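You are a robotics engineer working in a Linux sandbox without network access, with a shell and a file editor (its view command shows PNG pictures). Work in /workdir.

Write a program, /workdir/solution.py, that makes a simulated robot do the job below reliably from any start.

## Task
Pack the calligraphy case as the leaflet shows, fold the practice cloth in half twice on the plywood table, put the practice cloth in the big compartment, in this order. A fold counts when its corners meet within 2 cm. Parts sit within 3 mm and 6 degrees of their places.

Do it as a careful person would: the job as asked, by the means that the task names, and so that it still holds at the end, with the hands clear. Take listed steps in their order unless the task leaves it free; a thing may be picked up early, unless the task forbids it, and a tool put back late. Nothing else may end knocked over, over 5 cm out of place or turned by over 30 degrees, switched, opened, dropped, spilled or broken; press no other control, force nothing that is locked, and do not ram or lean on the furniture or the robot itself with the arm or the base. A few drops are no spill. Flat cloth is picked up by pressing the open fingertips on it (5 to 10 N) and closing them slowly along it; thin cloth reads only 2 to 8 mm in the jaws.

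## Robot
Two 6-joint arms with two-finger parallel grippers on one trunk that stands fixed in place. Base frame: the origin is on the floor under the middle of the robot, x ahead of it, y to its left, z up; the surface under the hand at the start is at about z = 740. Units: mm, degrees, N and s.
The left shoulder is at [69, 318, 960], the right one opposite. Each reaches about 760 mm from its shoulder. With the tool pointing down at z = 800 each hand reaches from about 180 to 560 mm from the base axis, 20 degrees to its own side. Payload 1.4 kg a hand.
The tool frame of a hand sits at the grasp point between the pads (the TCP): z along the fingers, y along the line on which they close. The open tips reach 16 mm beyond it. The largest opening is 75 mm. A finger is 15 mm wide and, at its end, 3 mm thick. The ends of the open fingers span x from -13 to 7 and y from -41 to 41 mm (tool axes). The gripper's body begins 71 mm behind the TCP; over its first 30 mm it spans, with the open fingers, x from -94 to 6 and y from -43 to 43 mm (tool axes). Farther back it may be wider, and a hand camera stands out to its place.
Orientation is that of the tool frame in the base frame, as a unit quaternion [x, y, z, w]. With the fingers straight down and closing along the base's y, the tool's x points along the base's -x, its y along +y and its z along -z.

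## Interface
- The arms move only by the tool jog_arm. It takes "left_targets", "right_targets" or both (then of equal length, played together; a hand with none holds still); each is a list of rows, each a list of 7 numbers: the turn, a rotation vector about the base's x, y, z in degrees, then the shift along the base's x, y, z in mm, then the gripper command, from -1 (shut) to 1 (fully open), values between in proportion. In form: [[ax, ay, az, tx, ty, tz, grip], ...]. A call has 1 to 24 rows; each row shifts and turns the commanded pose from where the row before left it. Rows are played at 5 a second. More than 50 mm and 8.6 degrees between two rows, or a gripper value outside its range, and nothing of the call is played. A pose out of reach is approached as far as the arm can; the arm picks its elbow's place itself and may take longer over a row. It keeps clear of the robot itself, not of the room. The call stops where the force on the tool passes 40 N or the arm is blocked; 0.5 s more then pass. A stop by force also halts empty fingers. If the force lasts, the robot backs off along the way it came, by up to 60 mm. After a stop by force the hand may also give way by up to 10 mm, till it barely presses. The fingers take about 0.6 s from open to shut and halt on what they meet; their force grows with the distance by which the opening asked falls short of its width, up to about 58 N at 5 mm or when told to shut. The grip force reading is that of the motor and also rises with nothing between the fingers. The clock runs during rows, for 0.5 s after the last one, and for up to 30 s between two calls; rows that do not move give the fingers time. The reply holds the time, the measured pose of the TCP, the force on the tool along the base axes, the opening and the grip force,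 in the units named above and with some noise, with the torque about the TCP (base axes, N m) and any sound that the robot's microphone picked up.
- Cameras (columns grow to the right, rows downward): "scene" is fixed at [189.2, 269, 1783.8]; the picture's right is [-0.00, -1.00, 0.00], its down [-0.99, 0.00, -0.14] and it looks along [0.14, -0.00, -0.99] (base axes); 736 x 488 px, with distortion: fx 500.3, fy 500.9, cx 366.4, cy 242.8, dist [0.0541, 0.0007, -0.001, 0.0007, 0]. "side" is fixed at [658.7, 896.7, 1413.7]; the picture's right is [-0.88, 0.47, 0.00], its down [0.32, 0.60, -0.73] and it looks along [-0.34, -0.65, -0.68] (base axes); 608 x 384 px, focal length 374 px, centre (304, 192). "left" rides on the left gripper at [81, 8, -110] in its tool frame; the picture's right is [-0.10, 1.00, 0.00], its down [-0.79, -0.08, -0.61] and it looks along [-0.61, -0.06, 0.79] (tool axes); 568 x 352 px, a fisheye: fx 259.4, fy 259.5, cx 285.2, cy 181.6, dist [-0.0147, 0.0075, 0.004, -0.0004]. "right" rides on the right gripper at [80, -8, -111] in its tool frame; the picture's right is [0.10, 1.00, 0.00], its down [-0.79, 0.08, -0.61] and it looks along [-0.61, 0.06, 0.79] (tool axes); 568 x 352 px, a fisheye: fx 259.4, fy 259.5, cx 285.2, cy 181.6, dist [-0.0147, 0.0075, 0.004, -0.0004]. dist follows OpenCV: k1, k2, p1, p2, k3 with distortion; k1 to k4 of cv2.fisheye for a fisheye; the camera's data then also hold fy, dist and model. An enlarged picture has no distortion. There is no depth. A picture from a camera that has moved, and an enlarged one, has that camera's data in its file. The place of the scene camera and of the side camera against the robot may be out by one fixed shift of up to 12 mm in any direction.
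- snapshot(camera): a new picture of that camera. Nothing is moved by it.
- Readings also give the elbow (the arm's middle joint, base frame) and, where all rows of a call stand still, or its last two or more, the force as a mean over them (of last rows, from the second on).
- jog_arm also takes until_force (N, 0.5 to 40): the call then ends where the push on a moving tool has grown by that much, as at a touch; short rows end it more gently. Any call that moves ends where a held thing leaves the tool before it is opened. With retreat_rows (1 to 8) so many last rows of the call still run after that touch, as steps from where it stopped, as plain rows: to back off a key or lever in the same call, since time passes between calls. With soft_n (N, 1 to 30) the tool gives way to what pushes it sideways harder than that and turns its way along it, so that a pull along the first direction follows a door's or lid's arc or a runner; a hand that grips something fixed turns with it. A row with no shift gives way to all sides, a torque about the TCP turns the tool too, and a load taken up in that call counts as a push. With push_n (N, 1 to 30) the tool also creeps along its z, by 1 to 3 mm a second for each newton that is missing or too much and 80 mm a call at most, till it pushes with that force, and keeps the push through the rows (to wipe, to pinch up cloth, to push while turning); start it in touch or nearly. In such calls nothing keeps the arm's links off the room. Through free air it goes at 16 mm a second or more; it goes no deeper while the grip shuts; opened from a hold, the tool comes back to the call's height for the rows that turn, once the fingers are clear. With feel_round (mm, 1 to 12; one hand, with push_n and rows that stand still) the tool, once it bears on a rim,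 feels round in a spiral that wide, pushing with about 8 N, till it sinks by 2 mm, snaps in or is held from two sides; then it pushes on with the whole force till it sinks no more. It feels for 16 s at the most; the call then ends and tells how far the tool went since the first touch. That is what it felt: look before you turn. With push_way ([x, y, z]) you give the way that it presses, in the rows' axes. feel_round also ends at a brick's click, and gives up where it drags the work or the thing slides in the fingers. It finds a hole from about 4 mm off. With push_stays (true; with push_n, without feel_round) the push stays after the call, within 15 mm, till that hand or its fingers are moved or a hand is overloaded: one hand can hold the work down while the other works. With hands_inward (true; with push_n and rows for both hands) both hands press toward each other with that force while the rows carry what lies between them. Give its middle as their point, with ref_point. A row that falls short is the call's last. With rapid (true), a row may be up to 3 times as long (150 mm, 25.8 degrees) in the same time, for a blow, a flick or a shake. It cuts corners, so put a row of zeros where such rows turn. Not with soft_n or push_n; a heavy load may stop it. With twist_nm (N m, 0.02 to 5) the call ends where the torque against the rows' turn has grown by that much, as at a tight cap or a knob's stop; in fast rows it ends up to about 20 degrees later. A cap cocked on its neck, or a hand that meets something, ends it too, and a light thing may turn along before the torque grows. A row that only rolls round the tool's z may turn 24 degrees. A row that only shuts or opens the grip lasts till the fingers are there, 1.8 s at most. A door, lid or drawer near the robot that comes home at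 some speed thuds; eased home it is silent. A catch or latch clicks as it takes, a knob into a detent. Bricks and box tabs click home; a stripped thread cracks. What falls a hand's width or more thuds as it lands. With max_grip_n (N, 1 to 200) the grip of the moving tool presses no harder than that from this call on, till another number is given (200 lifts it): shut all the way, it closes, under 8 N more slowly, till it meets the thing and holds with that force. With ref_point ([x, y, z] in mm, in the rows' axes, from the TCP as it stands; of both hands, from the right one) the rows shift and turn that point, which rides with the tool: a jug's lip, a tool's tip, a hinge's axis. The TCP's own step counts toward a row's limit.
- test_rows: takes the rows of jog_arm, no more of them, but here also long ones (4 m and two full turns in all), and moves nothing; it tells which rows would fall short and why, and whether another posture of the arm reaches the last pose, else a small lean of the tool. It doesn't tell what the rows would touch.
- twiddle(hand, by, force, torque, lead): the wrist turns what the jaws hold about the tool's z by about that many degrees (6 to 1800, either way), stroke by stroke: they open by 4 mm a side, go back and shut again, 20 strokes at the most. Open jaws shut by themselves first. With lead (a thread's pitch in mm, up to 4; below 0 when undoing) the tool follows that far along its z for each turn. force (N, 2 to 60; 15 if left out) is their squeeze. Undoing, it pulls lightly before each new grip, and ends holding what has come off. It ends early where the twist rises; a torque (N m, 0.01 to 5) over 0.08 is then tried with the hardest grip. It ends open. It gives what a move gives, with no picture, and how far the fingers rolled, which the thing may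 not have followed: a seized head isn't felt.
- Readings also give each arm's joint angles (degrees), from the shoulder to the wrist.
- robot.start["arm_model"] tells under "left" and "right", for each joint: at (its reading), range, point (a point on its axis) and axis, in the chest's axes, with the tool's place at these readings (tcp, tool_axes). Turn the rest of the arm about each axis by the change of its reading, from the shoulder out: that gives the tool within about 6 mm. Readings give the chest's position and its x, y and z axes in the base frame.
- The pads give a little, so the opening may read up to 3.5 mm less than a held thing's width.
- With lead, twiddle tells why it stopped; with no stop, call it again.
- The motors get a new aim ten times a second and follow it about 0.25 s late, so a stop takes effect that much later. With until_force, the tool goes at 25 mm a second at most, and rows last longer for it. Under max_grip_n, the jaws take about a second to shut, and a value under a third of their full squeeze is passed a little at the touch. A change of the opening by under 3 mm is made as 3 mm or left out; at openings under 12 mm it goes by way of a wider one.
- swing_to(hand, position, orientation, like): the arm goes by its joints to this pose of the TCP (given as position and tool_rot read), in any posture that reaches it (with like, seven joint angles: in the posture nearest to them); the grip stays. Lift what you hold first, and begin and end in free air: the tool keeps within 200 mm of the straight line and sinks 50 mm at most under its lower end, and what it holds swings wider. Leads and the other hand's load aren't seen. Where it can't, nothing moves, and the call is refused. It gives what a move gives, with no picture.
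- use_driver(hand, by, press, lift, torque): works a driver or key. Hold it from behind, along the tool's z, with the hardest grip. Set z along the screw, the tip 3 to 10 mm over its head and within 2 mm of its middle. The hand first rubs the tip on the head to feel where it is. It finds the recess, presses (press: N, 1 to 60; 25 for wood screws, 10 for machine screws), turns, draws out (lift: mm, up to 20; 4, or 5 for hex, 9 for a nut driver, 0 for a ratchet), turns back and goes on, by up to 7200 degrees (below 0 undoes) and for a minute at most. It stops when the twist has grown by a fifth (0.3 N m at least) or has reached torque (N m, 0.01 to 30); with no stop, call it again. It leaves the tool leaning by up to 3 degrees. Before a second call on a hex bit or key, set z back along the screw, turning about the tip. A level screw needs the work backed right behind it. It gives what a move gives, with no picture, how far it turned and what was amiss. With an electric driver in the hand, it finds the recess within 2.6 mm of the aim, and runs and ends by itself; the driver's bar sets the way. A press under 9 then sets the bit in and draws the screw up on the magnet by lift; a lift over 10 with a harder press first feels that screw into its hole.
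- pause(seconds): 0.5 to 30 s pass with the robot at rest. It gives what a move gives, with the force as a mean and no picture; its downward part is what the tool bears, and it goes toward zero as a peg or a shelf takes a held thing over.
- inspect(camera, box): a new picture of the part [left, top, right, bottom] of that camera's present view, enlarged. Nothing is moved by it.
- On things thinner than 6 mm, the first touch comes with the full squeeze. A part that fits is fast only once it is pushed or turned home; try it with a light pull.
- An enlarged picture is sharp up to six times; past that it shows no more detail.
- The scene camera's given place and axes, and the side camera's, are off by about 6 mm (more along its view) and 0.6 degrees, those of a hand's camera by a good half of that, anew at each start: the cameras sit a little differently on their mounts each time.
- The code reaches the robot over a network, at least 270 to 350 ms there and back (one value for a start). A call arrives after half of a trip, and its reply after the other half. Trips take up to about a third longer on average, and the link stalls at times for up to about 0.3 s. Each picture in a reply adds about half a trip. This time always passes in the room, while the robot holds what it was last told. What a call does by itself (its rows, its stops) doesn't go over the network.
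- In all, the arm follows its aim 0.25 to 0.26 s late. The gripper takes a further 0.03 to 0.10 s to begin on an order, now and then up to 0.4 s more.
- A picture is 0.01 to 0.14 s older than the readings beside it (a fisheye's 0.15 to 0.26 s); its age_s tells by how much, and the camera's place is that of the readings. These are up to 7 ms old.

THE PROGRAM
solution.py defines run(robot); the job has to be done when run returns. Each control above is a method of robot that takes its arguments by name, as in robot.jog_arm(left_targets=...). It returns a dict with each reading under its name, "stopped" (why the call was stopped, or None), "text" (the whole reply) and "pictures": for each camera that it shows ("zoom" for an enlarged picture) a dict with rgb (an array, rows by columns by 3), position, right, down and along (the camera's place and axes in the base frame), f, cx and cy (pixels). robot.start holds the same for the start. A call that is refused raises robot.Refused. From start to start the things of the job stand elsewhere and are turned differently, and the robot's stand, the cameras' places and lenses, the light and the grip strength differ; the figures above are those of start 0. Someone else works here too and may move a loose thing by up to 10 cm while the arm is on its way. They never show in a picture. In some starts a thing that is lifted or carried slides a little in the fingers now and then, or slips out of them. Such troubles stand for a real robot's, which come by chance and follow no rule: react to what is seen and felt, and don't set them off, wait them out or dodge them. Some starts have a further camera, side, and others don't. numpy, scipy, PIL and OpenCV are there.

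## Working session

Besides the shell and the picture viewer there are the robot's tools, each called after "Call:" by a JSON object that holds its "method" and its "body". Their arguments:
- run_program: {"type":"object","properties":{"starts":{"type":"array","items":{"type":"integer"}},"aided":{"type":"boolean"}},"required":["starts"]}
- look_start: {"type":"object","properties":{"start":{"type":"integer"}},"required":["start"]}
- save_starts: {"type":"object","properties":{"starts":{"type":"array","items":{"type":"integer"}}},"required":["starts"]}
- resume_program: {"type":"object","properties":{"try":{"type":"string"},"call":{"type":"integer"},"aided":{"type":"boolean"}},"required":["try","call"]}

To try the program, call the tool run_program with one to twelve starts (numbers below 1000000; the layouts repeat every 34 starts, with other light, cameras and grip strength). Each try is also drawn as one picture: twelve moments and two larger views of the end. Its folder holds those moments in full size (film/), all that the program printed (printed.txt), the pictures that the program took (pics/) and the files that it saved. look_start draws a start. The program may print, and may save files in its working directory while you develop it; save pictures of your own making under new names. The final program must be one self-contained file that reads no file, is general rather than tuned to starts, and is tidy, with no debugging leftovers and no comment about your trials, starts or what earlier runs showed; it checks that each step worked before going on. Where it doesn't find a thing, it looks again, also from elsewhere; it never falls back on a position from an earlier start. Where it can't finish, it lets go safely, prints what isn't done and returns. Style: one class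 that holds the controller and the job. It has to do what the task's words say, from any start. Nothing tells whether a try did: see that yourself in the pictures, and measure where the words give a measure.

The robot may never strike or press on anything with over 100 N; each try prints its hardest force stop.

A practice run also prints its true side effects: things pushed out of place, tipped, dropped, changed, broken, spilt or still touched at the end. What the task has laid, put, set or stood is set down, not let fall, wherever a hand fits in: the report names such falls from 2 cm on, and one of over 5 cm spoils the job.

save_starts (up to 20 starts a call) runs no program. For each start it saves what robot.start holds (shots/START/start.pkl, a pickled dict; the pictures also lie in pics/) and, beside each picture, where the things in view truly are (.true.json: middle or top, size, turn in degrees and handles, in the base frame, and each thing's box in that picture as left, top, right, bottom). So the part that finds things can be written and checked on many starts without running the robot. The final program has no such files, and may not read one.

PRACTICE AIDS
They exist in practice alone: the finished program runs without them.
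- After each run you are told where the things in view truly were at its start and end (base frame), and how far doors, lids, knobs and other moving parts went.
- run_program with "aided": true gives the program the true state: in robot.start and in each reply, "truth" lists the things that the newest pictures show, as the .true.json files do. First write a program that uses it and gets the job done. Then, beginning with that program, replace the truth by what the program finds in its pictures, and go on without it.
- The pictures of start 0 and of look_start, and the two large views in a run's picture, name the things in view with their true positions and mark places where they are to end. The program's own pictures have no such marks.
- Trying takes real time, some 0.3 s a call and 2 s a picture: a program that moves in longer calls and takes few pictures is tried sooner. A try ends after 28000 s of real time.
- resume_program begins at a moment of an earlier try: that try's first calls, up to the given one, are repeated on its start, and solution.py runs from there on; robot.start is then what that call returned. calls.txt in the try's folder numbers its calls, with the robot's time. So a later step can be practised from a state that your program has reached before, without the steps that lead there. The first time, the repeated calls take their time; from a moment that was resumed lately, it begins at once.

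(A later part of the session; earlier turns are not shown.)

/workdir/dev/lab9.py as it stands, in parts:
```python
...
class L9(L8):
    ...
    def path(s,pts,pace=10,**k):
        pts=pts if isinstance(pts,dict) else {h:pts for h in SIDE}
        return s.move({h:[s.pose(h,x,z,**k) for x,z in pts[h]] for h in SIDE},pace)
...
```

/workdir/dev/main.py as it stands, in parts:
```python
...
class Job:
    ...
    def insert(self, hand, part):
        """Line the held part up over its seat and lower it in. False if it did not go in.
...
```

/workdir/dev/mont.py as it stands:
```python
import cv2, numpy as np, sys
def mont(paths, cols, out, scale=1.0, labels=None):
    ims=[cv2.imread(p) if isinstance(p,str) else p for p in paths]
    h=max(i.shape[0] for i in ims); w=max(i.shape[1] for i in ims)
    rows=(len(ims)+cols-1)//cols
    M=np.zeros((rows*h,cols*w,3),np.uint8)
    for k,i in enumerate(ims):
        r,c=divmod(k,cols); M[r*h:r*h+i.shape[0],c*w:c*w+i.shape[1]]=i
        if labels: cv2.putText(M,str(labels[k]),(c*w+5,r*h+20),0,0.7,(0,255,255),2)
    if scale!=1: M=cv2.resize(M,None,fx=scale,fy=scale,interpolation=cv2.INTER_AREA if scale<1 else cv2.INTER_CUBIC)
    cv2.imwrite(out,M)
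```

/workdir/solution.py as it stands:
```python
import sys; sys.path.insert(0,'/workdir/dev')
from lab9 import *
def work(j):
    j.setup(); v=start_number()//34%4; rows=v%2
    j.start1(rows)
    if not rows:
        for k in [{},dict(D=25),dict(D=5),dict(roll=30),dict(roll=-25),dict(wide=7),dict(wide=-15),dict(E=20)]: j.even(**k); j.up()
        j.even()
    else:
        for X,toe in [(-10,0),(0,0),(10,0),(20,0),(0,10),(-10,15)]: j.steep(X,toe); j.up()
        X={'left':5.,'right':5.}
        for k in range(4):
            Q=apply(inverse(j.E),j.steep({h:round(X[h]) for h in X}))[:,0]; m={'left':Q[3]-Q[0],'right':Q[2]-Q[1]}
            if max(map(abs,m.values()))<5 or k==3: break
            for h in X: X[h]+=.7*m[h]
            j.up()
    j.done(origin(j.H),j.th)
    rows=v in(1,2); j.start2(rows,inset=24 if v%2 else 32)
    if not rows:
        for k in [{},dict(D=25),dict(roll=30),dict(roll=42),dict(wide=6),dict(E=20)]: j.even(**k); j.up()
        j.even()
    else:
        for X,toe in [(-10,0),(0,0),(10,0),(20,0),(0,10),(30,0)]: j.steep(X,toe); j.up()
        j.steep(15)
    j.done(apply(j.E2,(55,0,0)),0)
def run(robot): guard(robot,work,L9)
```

View /workdir/view/a.png

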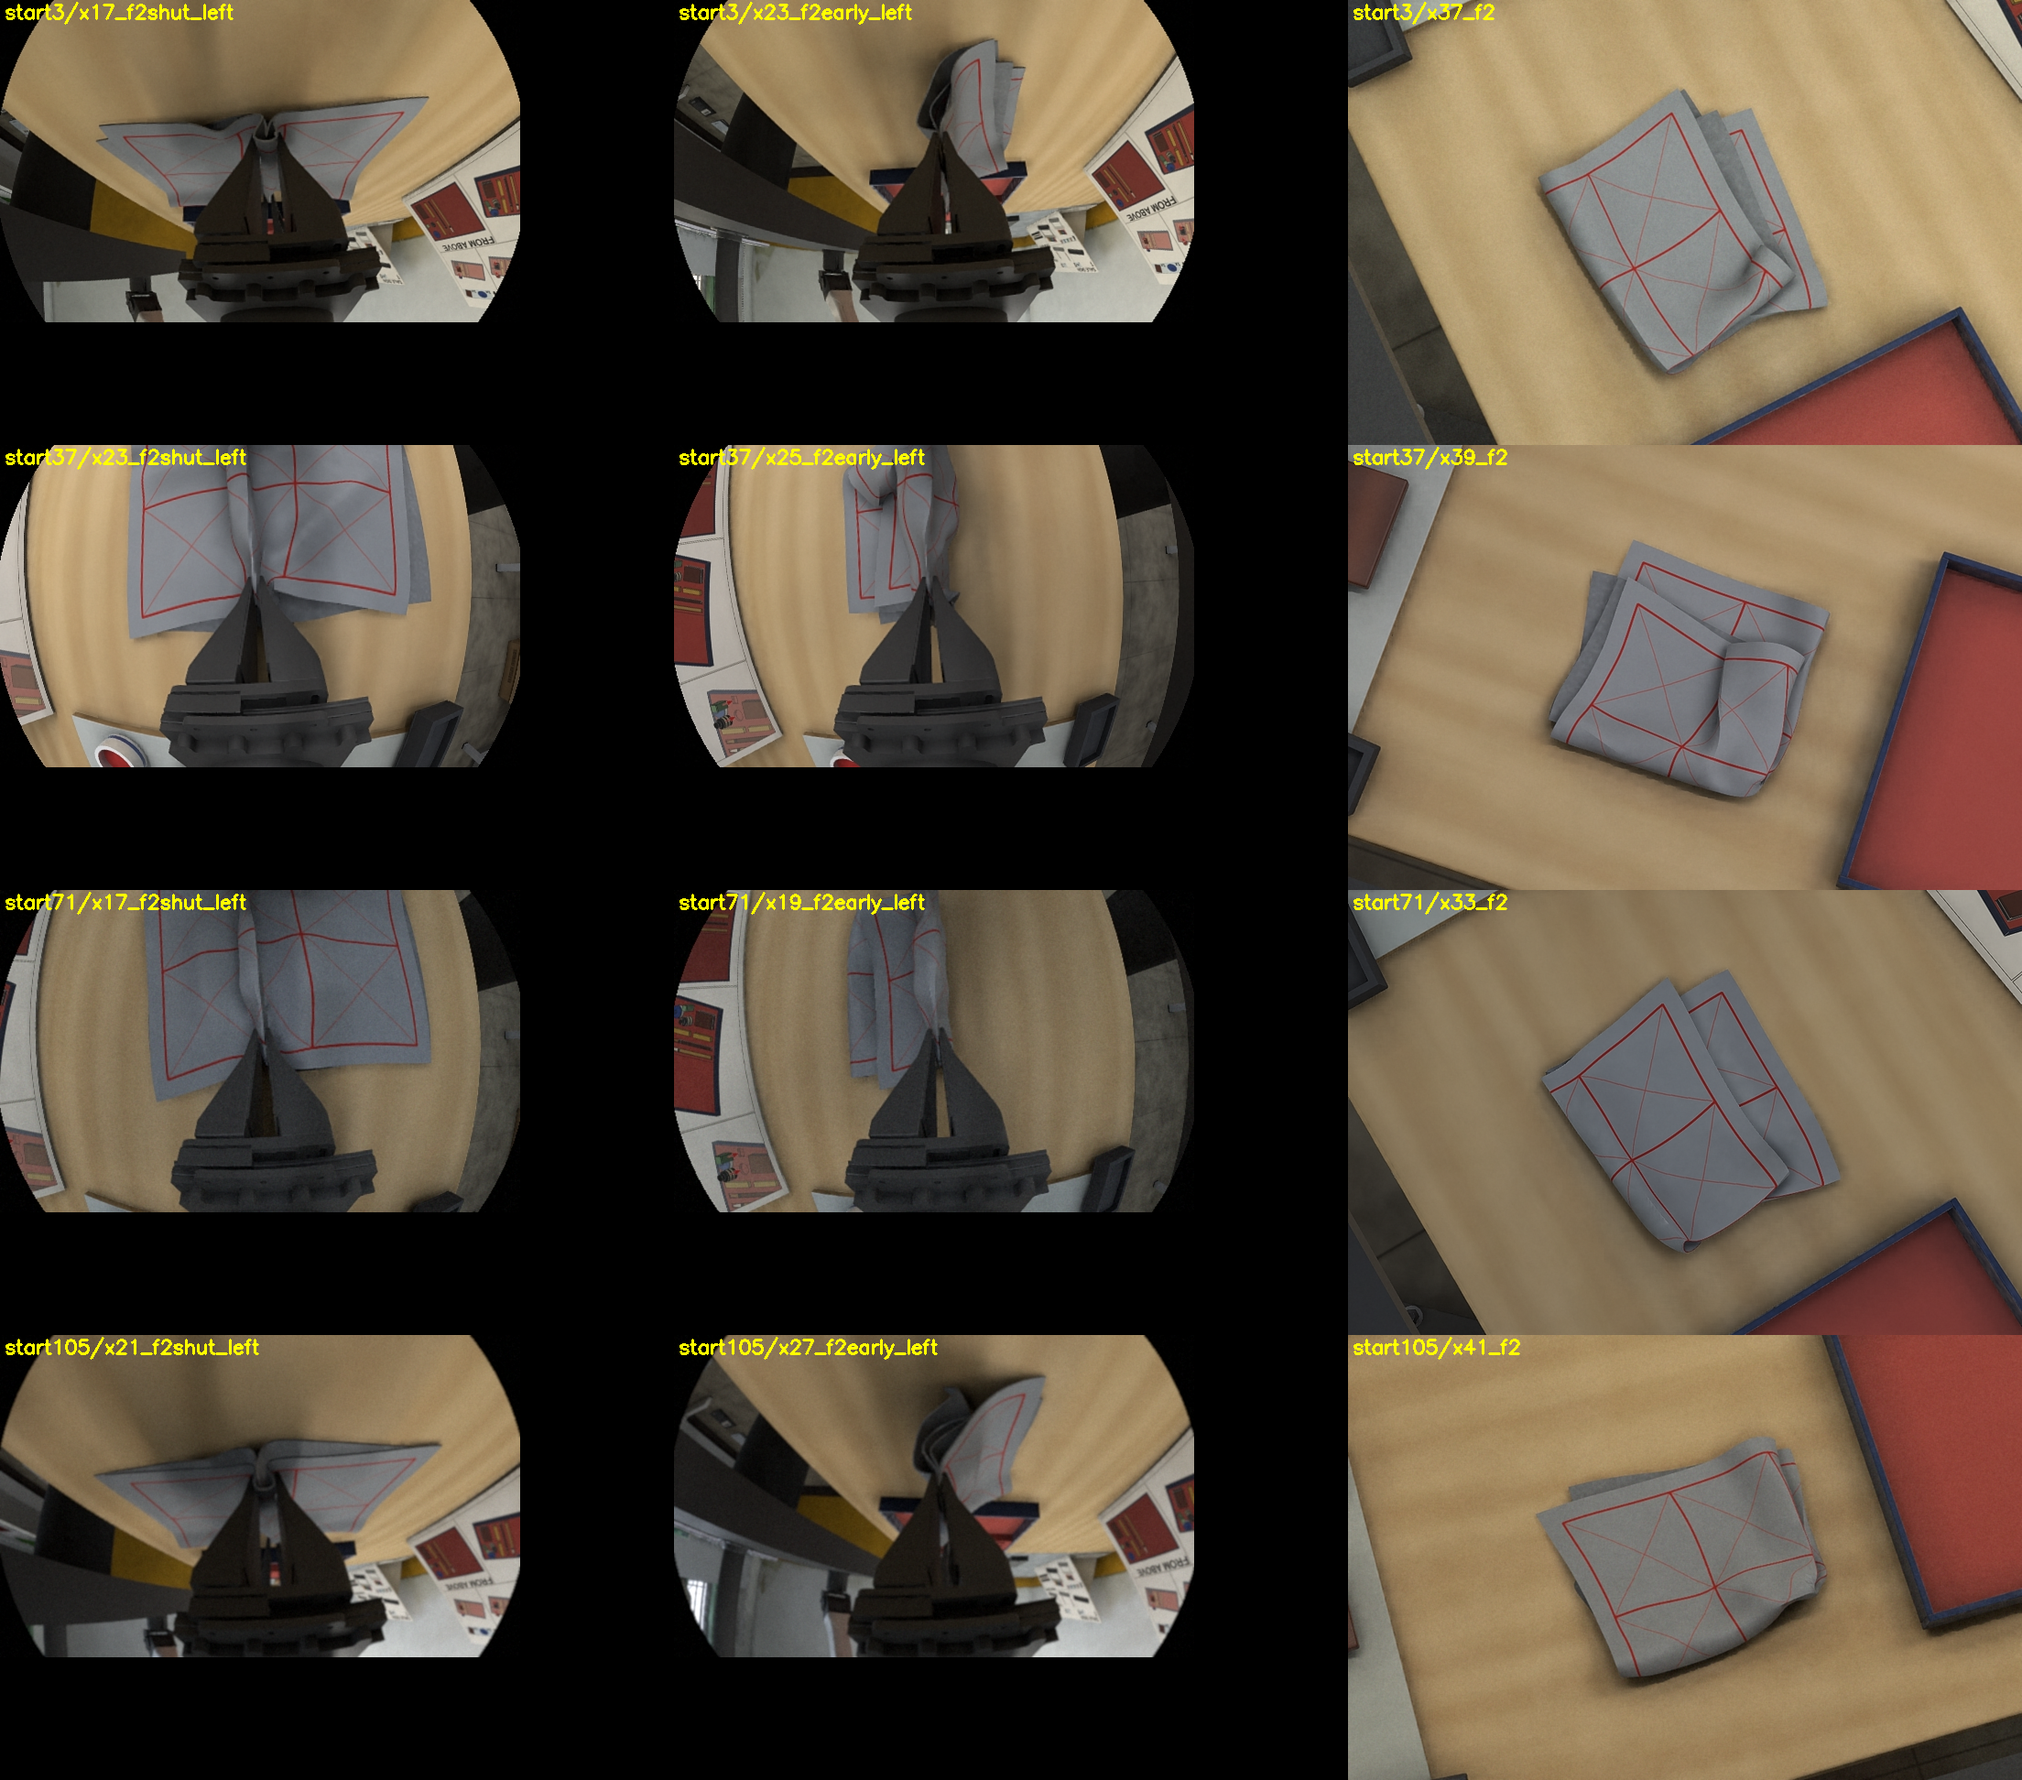

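```bash
cd /workdir; for r in 029 030; do for s in 3 37 71 105; do echo "== $r $s"; grep -E 'PLAN f2|GRAB|FREE|HANG' runs/${r}_start$s/log.txt | cut -c13- | grep -v 'HANG f1\|GRAB f1' | cut -c1-135; done; done
```

```text
== 029 3
FREE f1 [[-146, 144], [-146, -129], [-128, -133], [-124, 140]] spread 277
PLAN f2 103 {'left': [(97, 29), (97, 29), (90, 29), (90, 29)], 'right': [(97, 35), (97, 35), (90, 35), (90, 35)]}
GRAB f2 (60, 10) [2.9, 2.2]
HANG f2 [108.0, 123.0, 145.0, 145.0] [[10, 81], [-4, 60], [-72, -49], [4, -64]]
FREE f2 [[104, 94], [98, 69], [66, -45], [152, -84]] spread 186
GRAB c (60, 8) [3.2, 3.2]
HANG c [72.0, 90.0, 156.0, 127.0] [[25, 89], [-8, 59], [-50, -79], [24, -113]]
FREE c [[96, 87], [50, 60], [80, -39], [125, -120]] spread 212
== 029 37
FREE f1 [[-154, 136], [-143, -136], [-123, -141], [-141, 131]] spread 279
PLAN f2 103 {'left': [(100, 29), (100, 29), (90, 29), (90, 29)], 'right': [(100, 35), (100, 35), (90, 35), (90, 35)]}
GRAB f2 (60, 18) [3.0, 11.2]
HANG f2 [107.0, 124.0, 141.0, 141.0] [[15, 89], [-9, 77], [-53, 8], [-17, 10]]
FREE f2 [[101, 95], [93, 84], [135, 2], [157, 9]] spread 103
== 029 71
FREE f1 [[-149, 142], [-154, -131], [-150, -131], [-125, 141]] spread 274
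PLAN f2 95 {'left': [(96, 34), (96, 34), (90, 34), (90, 34)], 'right': [(96, 25), (96, 25), (90, 25), (90, 25)]}
GRAB f2 (72, 12) [2.9, 3.5]
HANG f2 [101.0, 102.0, 106.0, 103.0] [[28, 92], [-15, 89], [-11, 85], [15, 73]]
FREE f2 [[109, 90], [86, 82], [99, 76], [106, 71]] spread 24
== 029 105
FREE f1 [[-146, 144], [-153, -130], [-150, -130], [-124, 141]] spread 274
PLAN f2 89 {'left': [(96, 34), (96, 34), (90, 34), (90, 34)], 'right': [(96, 25), (96, 25), (90, 25), (90, 25)]}
GRAB f2 (50, 18) [2.1, 2.4]
HANG f2 [125.0, 117.0, 131.0, 127.0] [[14, 90], [-14, 84], [-9, 78], [3, 80]]
FREE f2 [[114, 103], [84, 92], [112, 85], [113, 91]] spread 32
GRAB c (70, 12) [5.6, 6.6]
HANG c [53.0, 97.0, 87.0, 81.0] [[8, 108], [3, 79], [4, 78], [17, 86]]
FREE c [[75, 87], [83, 73], [79, 73], [82, 81]] spread 28
== 030 3
FREE f1 [[-145, 148], [-148, -126], [-143, -125], [-118, 148]] spread 276
PLAN f2 79 {'left': [(-84, 29), (-84, 29), (-90, 25), (-90, 29)], 'right': [(95, 29), (95, 29), (90, 35), (90, 29)]}
GRAB f2 (56, 14) [4.7, 11.2]
HANG f2 [107.0, 124.0, 152.0, 152.0] [[21, 89], [-11, 75], [-54, -16], [-13, 1]]
FREE f2 [[101, 95], [101, 75], [88, -9], [132, -9]] spread 109
GRAB c0 (0, 50, 12, 8, 0) [173. 220.] [0.0, 0.0]
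HANG c0 [174.0, 174.0, 174.0, 174.0] [[-64, 95], [-63, 74], [-76, -9], [-31, -10]]
FREE c0 [[101, 93], [102, 74], [88, -9], [133, -11]] spread 108
GRAB c1 (25, 56, 2, 6, 0) [175. 219.] [0.0, 2.0]
HANG c1 [109.0, 146.0, 178.0, 178.0] [[38, 127], [30, 108], [-71, 22], [-47, 37]]
FREE c1 [[74, 134], [100, 157], [97, 23], [119, 41]] spread 134
GRAB c2 (0, 66, 9, 8, 1) [132. 174.] [4.0, 0.0]
HANG c2 [136.0, 136.0, 84.0, 136.0] [[-7, 95], [16, 30], [21, -76], [24, -44]]
FREE c2 [[122, 96], [141, 25], [58, -106], [136, -39]] spread 214
GRAB c3 no plan
== 030 37
FREE f1 [[-138, 145], [-143, -129], [-136, -132], [-122, 142]] spread 277
PLAN f2 82 {'left': [(97, 34), (97, 34), (90, 34), (79, 37)], 'right': [(97, 25), (97, 25), (94, 26), (101, 39)]}
GRAB f2 (56, 14) [3.4, 10.7]
HANG f2 [107.0, 124.0, 155.0, 154.0] [[16, 87], [-6, 89], [-51, 13], [-4, 20]]
FREE f2 [[102, 93], [110, 86], [97, 9], [142, 18]] spread 87
GRAB c0 (25, 56, 2, 6, 0) [167. 195.] [2.2, 2.1]
HANG c0 [111.0, 142.0, 172.0, 166.0] [[22, 100], [10, 83], [-33, -42], [4, -4]]
FREE c0 [[104, 103], [124, 87], [126, -54], [156, -5]] spread 159
GRAB c1 (0, 66, 9, 8, 1) [171. 199.] [3.1, 1.9]
HANG c1 [98.0, 147.0, 175.0, 152.0] [[25, 83], [8, 84], [-33, -62], [43, -42]]
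FREE c1 [[105, 89], [129, 84], [137, -63], [161, -64]] spread 163
GRAB c2 (40, 56, 2, 4, 0) [175. 202.] [1.6, 1.9]
HANG c2 [115.0, 147.0, 180.0, 180.0] [[23, 102], [13, 83], [-41, -48], [22, -52]]
FREE c2 [[108, 107], [129, 93], [123, -54], [175, -49]] spread 170
GRAB c3 (0, 40, 20, 4, 0) [183. 211.] [0.0, 0.0]
HANG c3 [185.0, 186.0, 186.0, 178.0] [[-68, 107], [-48, 93], [-54, -54], [-2, -48]]
FREE c3 [[109, 107], [129, 93], [123, -54], [175, -49]] spread 170
== 030 71
FREE f1 [[-138, 150], [-150, -120], [-114, -123], [-125, 145]] spread 274
PLAN f2 82 {'left': [(-85, 29), (-85, 29), (-90, 29), (-106, 41)], 'right': [(94, 29), (94, 29), (95, 31), (110, 48)]}
GRAB f2 (64, 14) [3.2, 3.2]
HANG f2 [99.0, 104.0, 135.0, 104.0] [[10, 100], [-29, 84], [-6, 65], [-10, 85]]
FREE f2 [[100, 98], [85, 86], [121, 63], [101, 85]] spread 43
GRAB c0 (40, 56, 2, 4, 0) [147. 181.] [2.9, 2.6]
HANG c0 [114.0, 111.0, 149.0, 117.0] [[0, 80], [-10, 81], [5, 54], [1, 65]]
FREE c0 [[105, 87], [98, 80], [135, 50], [107, 70]] spread 48
GRAB c1 (0, 40, 20, 4, 0) [162. 181.] [1.4, 0.0]
HANG c1 [166.0, 166.0, 166.0, 166.0] [[-32, -31], [-93, -45], [-62, -67], [-74, -41]]
FREE c1 [[120, -30], [59, -47], [80, -74], [78, -36]] spread 63
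GRAB c2 (25, 70, 2, 6, 0) [125. 155.] [0.0, 0.0]
HANG c2 [130.0, 130.0, 129.0, 130.0] [[0, -31], [-61, -48], [-40, -75], [-42, -37]]
FREE c2 [[120, -30], [58, -47], [80, -74], [78, -36]] spread 64
GRAB c3 (0, 50, 12, 8, 0) [134. 148.] [1.4, 0.0]
HANG c3 [138.0, 138.0, 138.0, 138.0] [[-18, -47], [-89, -37], [-67, -69], [-73, -38]]
FREE c3 [[109, -52], [37, -36], [43, -69], [52, -35]] spread 74
== 030 105
FREE f1 [[-114, 158], [-146, -114], [-145, -137], [-139, 136]] spread 297
PLAN f2 79 {'left': [(100, 29), (100, 29), (90, 29), (90, 29)], 'right': [(100, 29), (100, 29), (95, 31), (90, 29)]}
GRAB f2 (50, 18) [5.9, 2.4]
HANG f2 [138.0, 106.0, 127.0, 121.0] [[24, 46], [-20, 85], [-2, 94], [16, 74]]
FREE f2 [[128, 54], [65, 93], [95, 97], [102, 78]] spread 74
GRAB c0 (0, 40, 20, 4, 0) [155. 197.] [1.8, 1.8]
HANG c0 [130.0, 114.0, 122.0, 121.0] [[61, 36], [-11, 92], [-10, 103], [7, 67]]
FREE c0 [[143, 42], [73, 101], [99, 108], [106, 71]] spread 91
GRAB c1 (25, 70, 2, 6, 0) [157. 207.] [3.1, 3.5]
HANG c1 [123.0, 85.0, 108.0, 112.0] [[18, 32], [3, 100], [6, 111], [21, 65]]
FREE c1 [[124, 27], [71, 95], [101, 101], [107, 52]] spread 86
GRAB c2 (0, 50, 12, 8, 0) [150. 212.] [2.8, 2.4]
HANG c2 [128.0, 105.0, 126.0, 127.0] [[19, 8], [-5, 97], [-2, 108], [13, 52]]
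FREE c2 [[123, 17], [69, 99], [115, 100], [116, 51]] spread 98
GRAB c3 (25, 56, 2, 6, 0) [149. 214.] [2.4, 2.4]
HANG c3 [134.0, 94.0, 135.0, 131.0] [[4, 18], [0, 109], [9, 112], [8, 51]]
FREE c3 [[126, 20], [75, 108], [122, 107], [121, 49]] spread 102
```

```bash
cd /workdir; ls -d runs/02[4-8]*; tail -n 12 runs/028_start3/solution.py; for d in runs/028*; do echo $d; grep -E 'GRAB|DROP|RESULT|LAID' $d/log.txt | cut -c13-210; done
```

```text
runs/024_start1
runs/024_start123
runs/024_start55
runs/024_start69
runs/025_start123
runs/025_start21
runs/025_start55
runs/025_start89
runs/026_start105
runs/026_start3
runs/026_start37
runs/026_start71
runs/027_start105
runs/027_start3
runs/027_start37
runs/027_start71
runs/028_start105
runs/028_start3
runs/028_start37
runs/028_start71
import sys; sys.path.insert(0,'/workdir/dev')
from lab6 import *
def work(j):
    j.setup(); v=start_number()//34%4
    j.fold1((48,5,7,12),23)
    j.fold2([(56,6,9,10),(56,6,9,0),(64,6,9,14),(50,6,9,8)][v],[23,14,26,20][v])
    j.stow(*[(74,12,4),(74,8,6),(64,12,4),(74,16,0)][v])
def run(robot): guard(robot,work)
runs/028_start105
GRAB f1 (48, 5, 7, 12) [2.1, 2.1] z [777.0, 766.0, 741.0, 741.0]
LAID f1 [[169, 133], [164, -135], [-30, -155], [-39, 119]] turn 1.9
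DROP f1 tips [[22, -123], [21, 120]] near [[13, 133], [-2, -137], [-2, -137], [4, 137]] down [[21, 131], [4, -137], [-2, -137], [4, 136]] free [[3, 130], [-16, -136], [2, -138], [3, 135]]
RESULT f1 [array([1., 5.]), array([17., -2.])]
GRAB f2 (50, 6, 9, 8) [0.0, 2.4] z [741.0, 802.0, 741.0, 741.0]
LAID f2 [[0, 91], [128, 91], [-72, 107], [69, 47]] turn 0.0
DROP f2 tips [[20, -63], [20, 63]] near [[-37, 103], [7, 93], [-107, 121], [34, 56]] down [[-35, 104], [14, 91], [-107, 122], [34, 56]] free [[-32, 104], [8, 104], [-104, 123], [36, 55]]
RESULT f2 spread 156 [[-9.0, 7.0], [31.0, 8.0], [-81.0, 27.0], [59.0, -41.0]]
GRAB c (74, 5, 16, 0) [0.0, 5.9] z [742.0, 769.0, 742.0, 741.0]
RESULT end spread 74 [[14.0, -18.0], [-25.0, -20.0], [-21.0, 30.0], [31.0, 9.0]]
runs/028_start3
GRAB f1 (48, 5, 7, 12) [2.0, 2.0] z [776.0, 765.0, 741.0, 741.0]
LAID f1 [[170, 137], [161, -131], [-15, -131], [-8, 143]] turn -1.5
DROP f1 tips [[23, -120], [23, 123]] near [[17, 143], [-1, -128], [-1, -136], [1, 136]] down [[25, 141], [9, -128], [6, -138], [0, 136]] free [[14, 138], [-13, -127], [8, -139], [0, 135]]
RESULT f1 [array([-15.,  -4.]), array([ 22., -11.])]
GRAB f2 (56, 6, 9, 10) [2.2, 3.1] z [741.0, 776.0, 746.0, 741.0]
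LAID f2 [[29, 129], [118, 110], [116, 78], [-15, 89]] turn 0.0
DROP f2 tips [[23, -61], [18, 63]] near [[-18, 86], [-5, 112], [17, 75], [-41, 32]] down [[-15, 86], [1, 103], [24, 75], [-39, 34]] free [[-9, 90], [3, 113], [20, 77], [-33, 37]]
RESULT f2 spread 85 [[-4.0, 10.0], [8.0, 34.0], [25.0, -2.0], [-28.0, -43.0]]
GRAB c (74, 5, 12, 0) [0.0, 8.1] z [741.0, 768.0, 749.0, 741.0]
RESULT end spread 55 [[24.0, 5.0], [-21.0, 19.0], [8.0, 7.0], [-10.0, -31.0]]
runs/028_start37
GRAB f1 (48, 5, 7, 12) [1.9, 1.9] z [748.0, 754.0, 741.0, 741.0]
LAID f1 [[172, 139], [161, -130], [-31, -142], [-31, 131]] turn -0.1
DROP f1 tips [[20, -120], [22, 119]] near [[10, 138], [16, -133], [-3, -137], [4, 137]] down [[6, 139], [31, -133], [5, -138], [1, 131]] free [[2, 136], [35, -132], [6, -139], [1, 132]]
RESULT f1 [array([-2., -5.]), array([-29.,  -5.])]
GRAB f2 (56, 6, 9, 0) [0.0, 2.5] z [741.0, 755.0, 741.0, 741.0]
LAID f2 [[8, 116], [116, 116], [-9, 75], [58, 47]] turn 0.0
DROP f2 tips [[11, -59], [13, 59]] near [[-26, 106], [7, 108], [-44, 69], [25, 39]] down [[-45, 95], [15, 104], [-45, 72], [25, 37]] free [[-47, 95], [14, 103], [-45, 72], [25, 37]]
RESULT f2 spread 93 [[-34.0, 19.0], [27.0, 26.0], [-32.0, -4.0], [38.0, -40.0]]
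GRAB c (74, 5, 8, 0) [0.0, 3.0] z [741.0, 741.0, 742.0, 741.0]
RESULT end spread 64 [[-15.0, -8.0], [-17.0, 6.0], [-5.0, 15.0], [36.0, -14.0]]
runs/028_start71
GRAB f1 (48, 5, 7, 12) [2.0, 0.0] z [741.0, 761.0, 741.0, 741.0]
LAID f1 [[50, -113], [166, -133], [-33, -122], [49, -20]] turn -38.6
DROP f1 tips [[75, -103], [68, 144]] near [[55, -34], [97, -104], [-26, -56], [35, 62]] down [[55, -34], [77, -117], [-26, -56], [35, 62]] free [[55, -33], [77, -108], [-26, -56], [35, 62]]
RESULT f1 [array([-5., 97.]), array([-94.,  67.])]
```

```bash
cd /workdir; python - <<'E'
import sys,glob; sys.path.insert(0,'dev')
from mont import mont
fs=[]
for d in sorted(glob.glob('runs/028*')):
    for t in ('f1up_left','f1down_left','_f1','f2up_left','_f2'):
        g=sorted(glob.glob(f'{d}/x*{t}.png'))
        if g: fs.append(g[0])
mont(fs,5,'view/a.png',.62,[f[14:-4] for f in fs])
E
```

```text
(no output)
```

View /workdir/view/a.png

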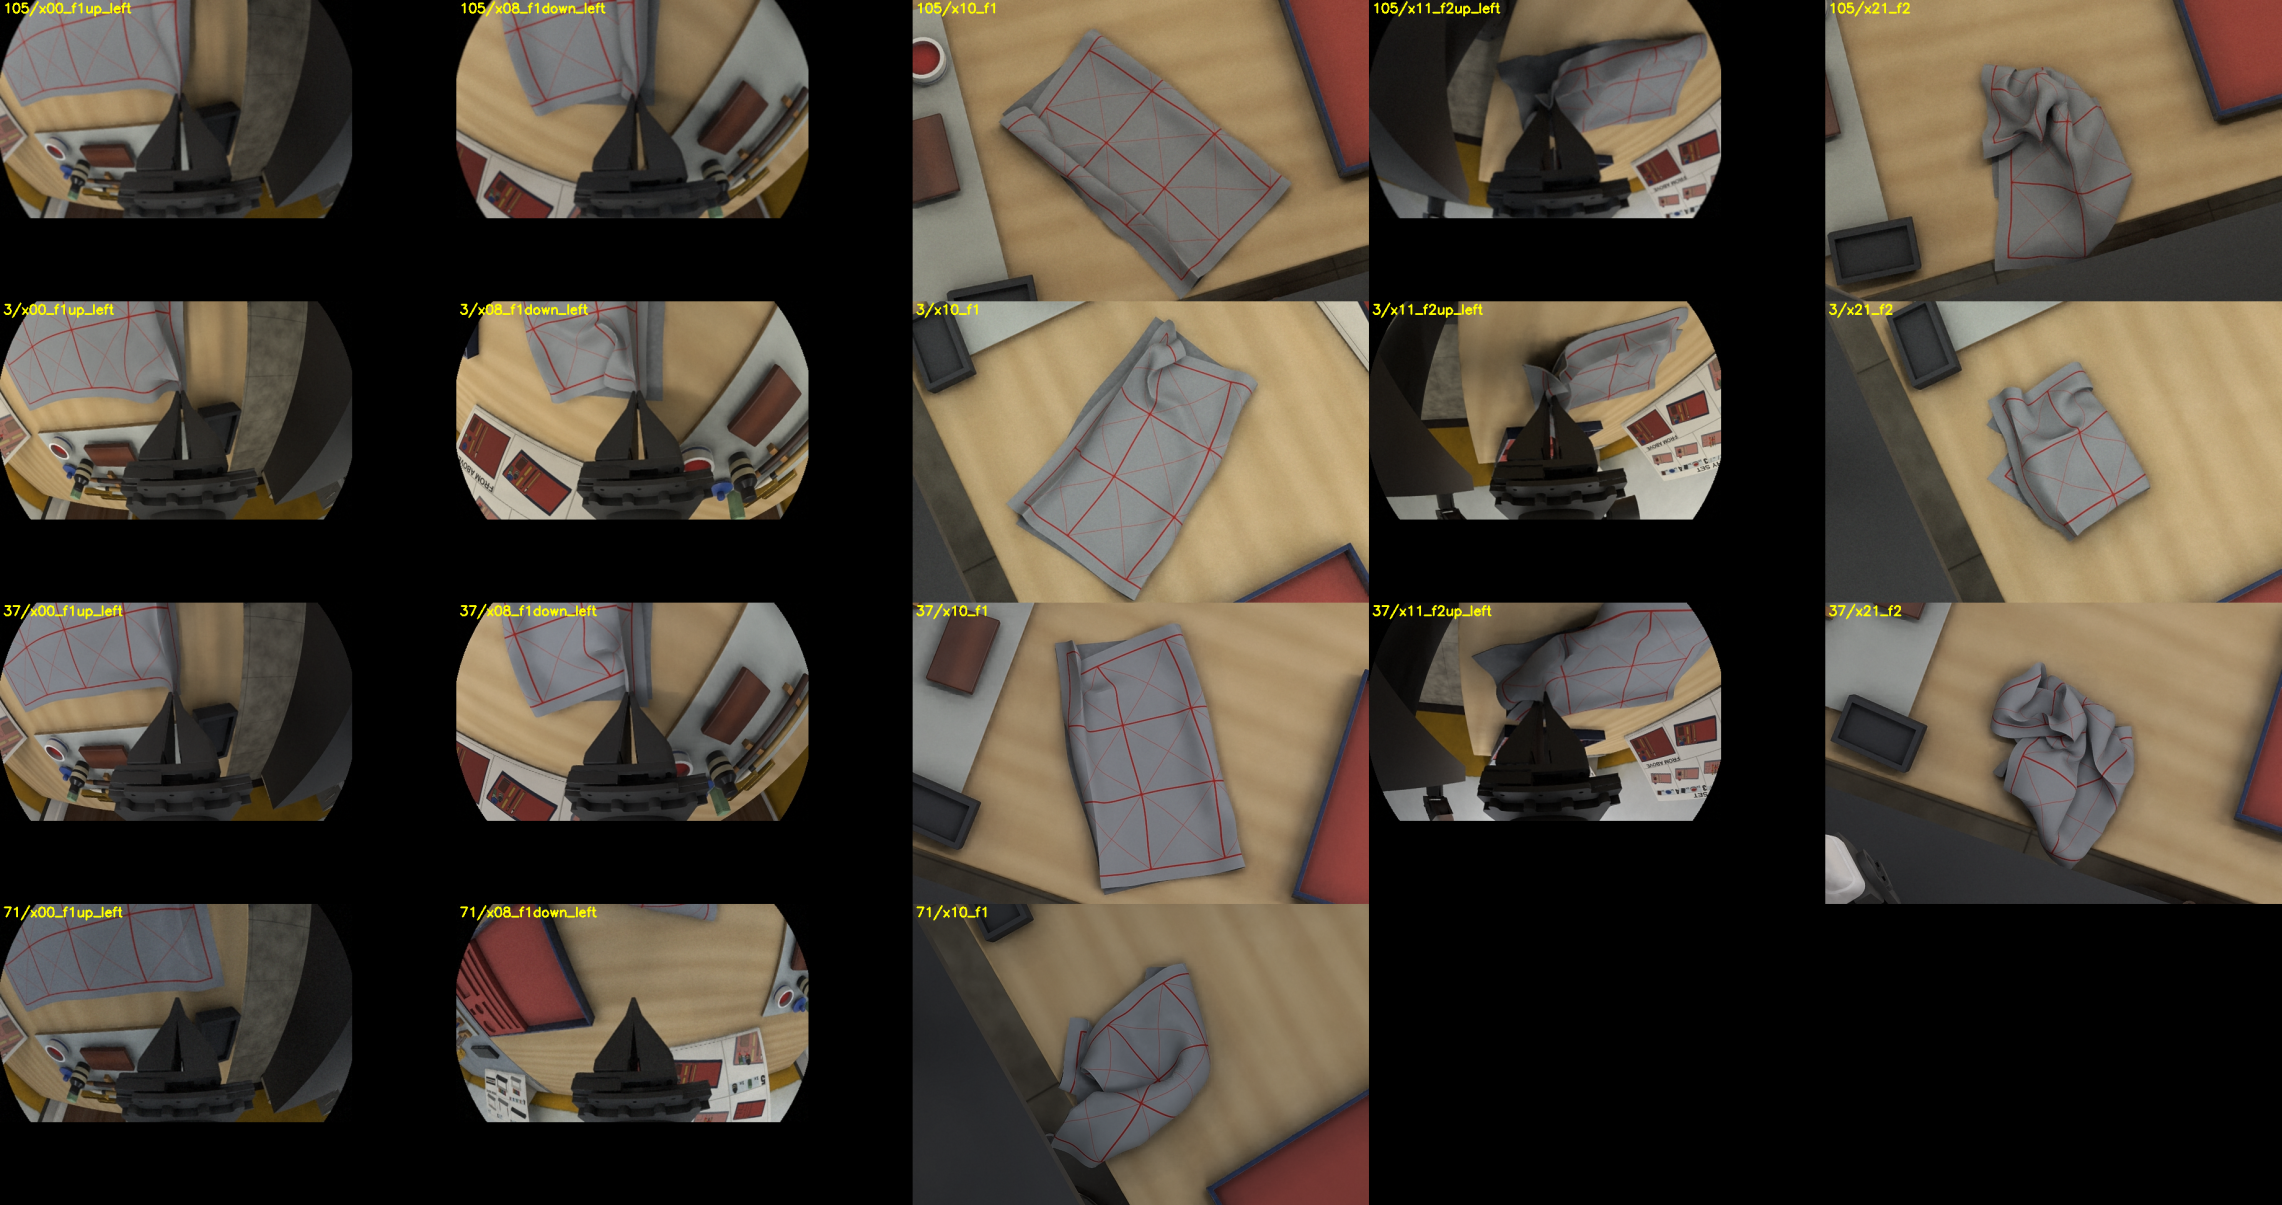

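```bash
cd /workdir; python - <<'E'
import sys,glob; sys.path.insert(0,'dev')
from mont import mont
fs=[]
for s in (37,105):
    L=sorted(glob.glob(f'runs/031_start{s}/x*f1early_left.png')); R=sorted(glob.glob(f'runs/031_start{s}/x*f1early_right.png'))
    fs+=[L[2],L[-1],R[-1],glob.glob(f'runs/031_start{s}/x*_f1.png')[0]]
mont(fs,4,'view/a.png',.85,[f[14:-4] for f in fs])
E
```

```text
(no output)
```

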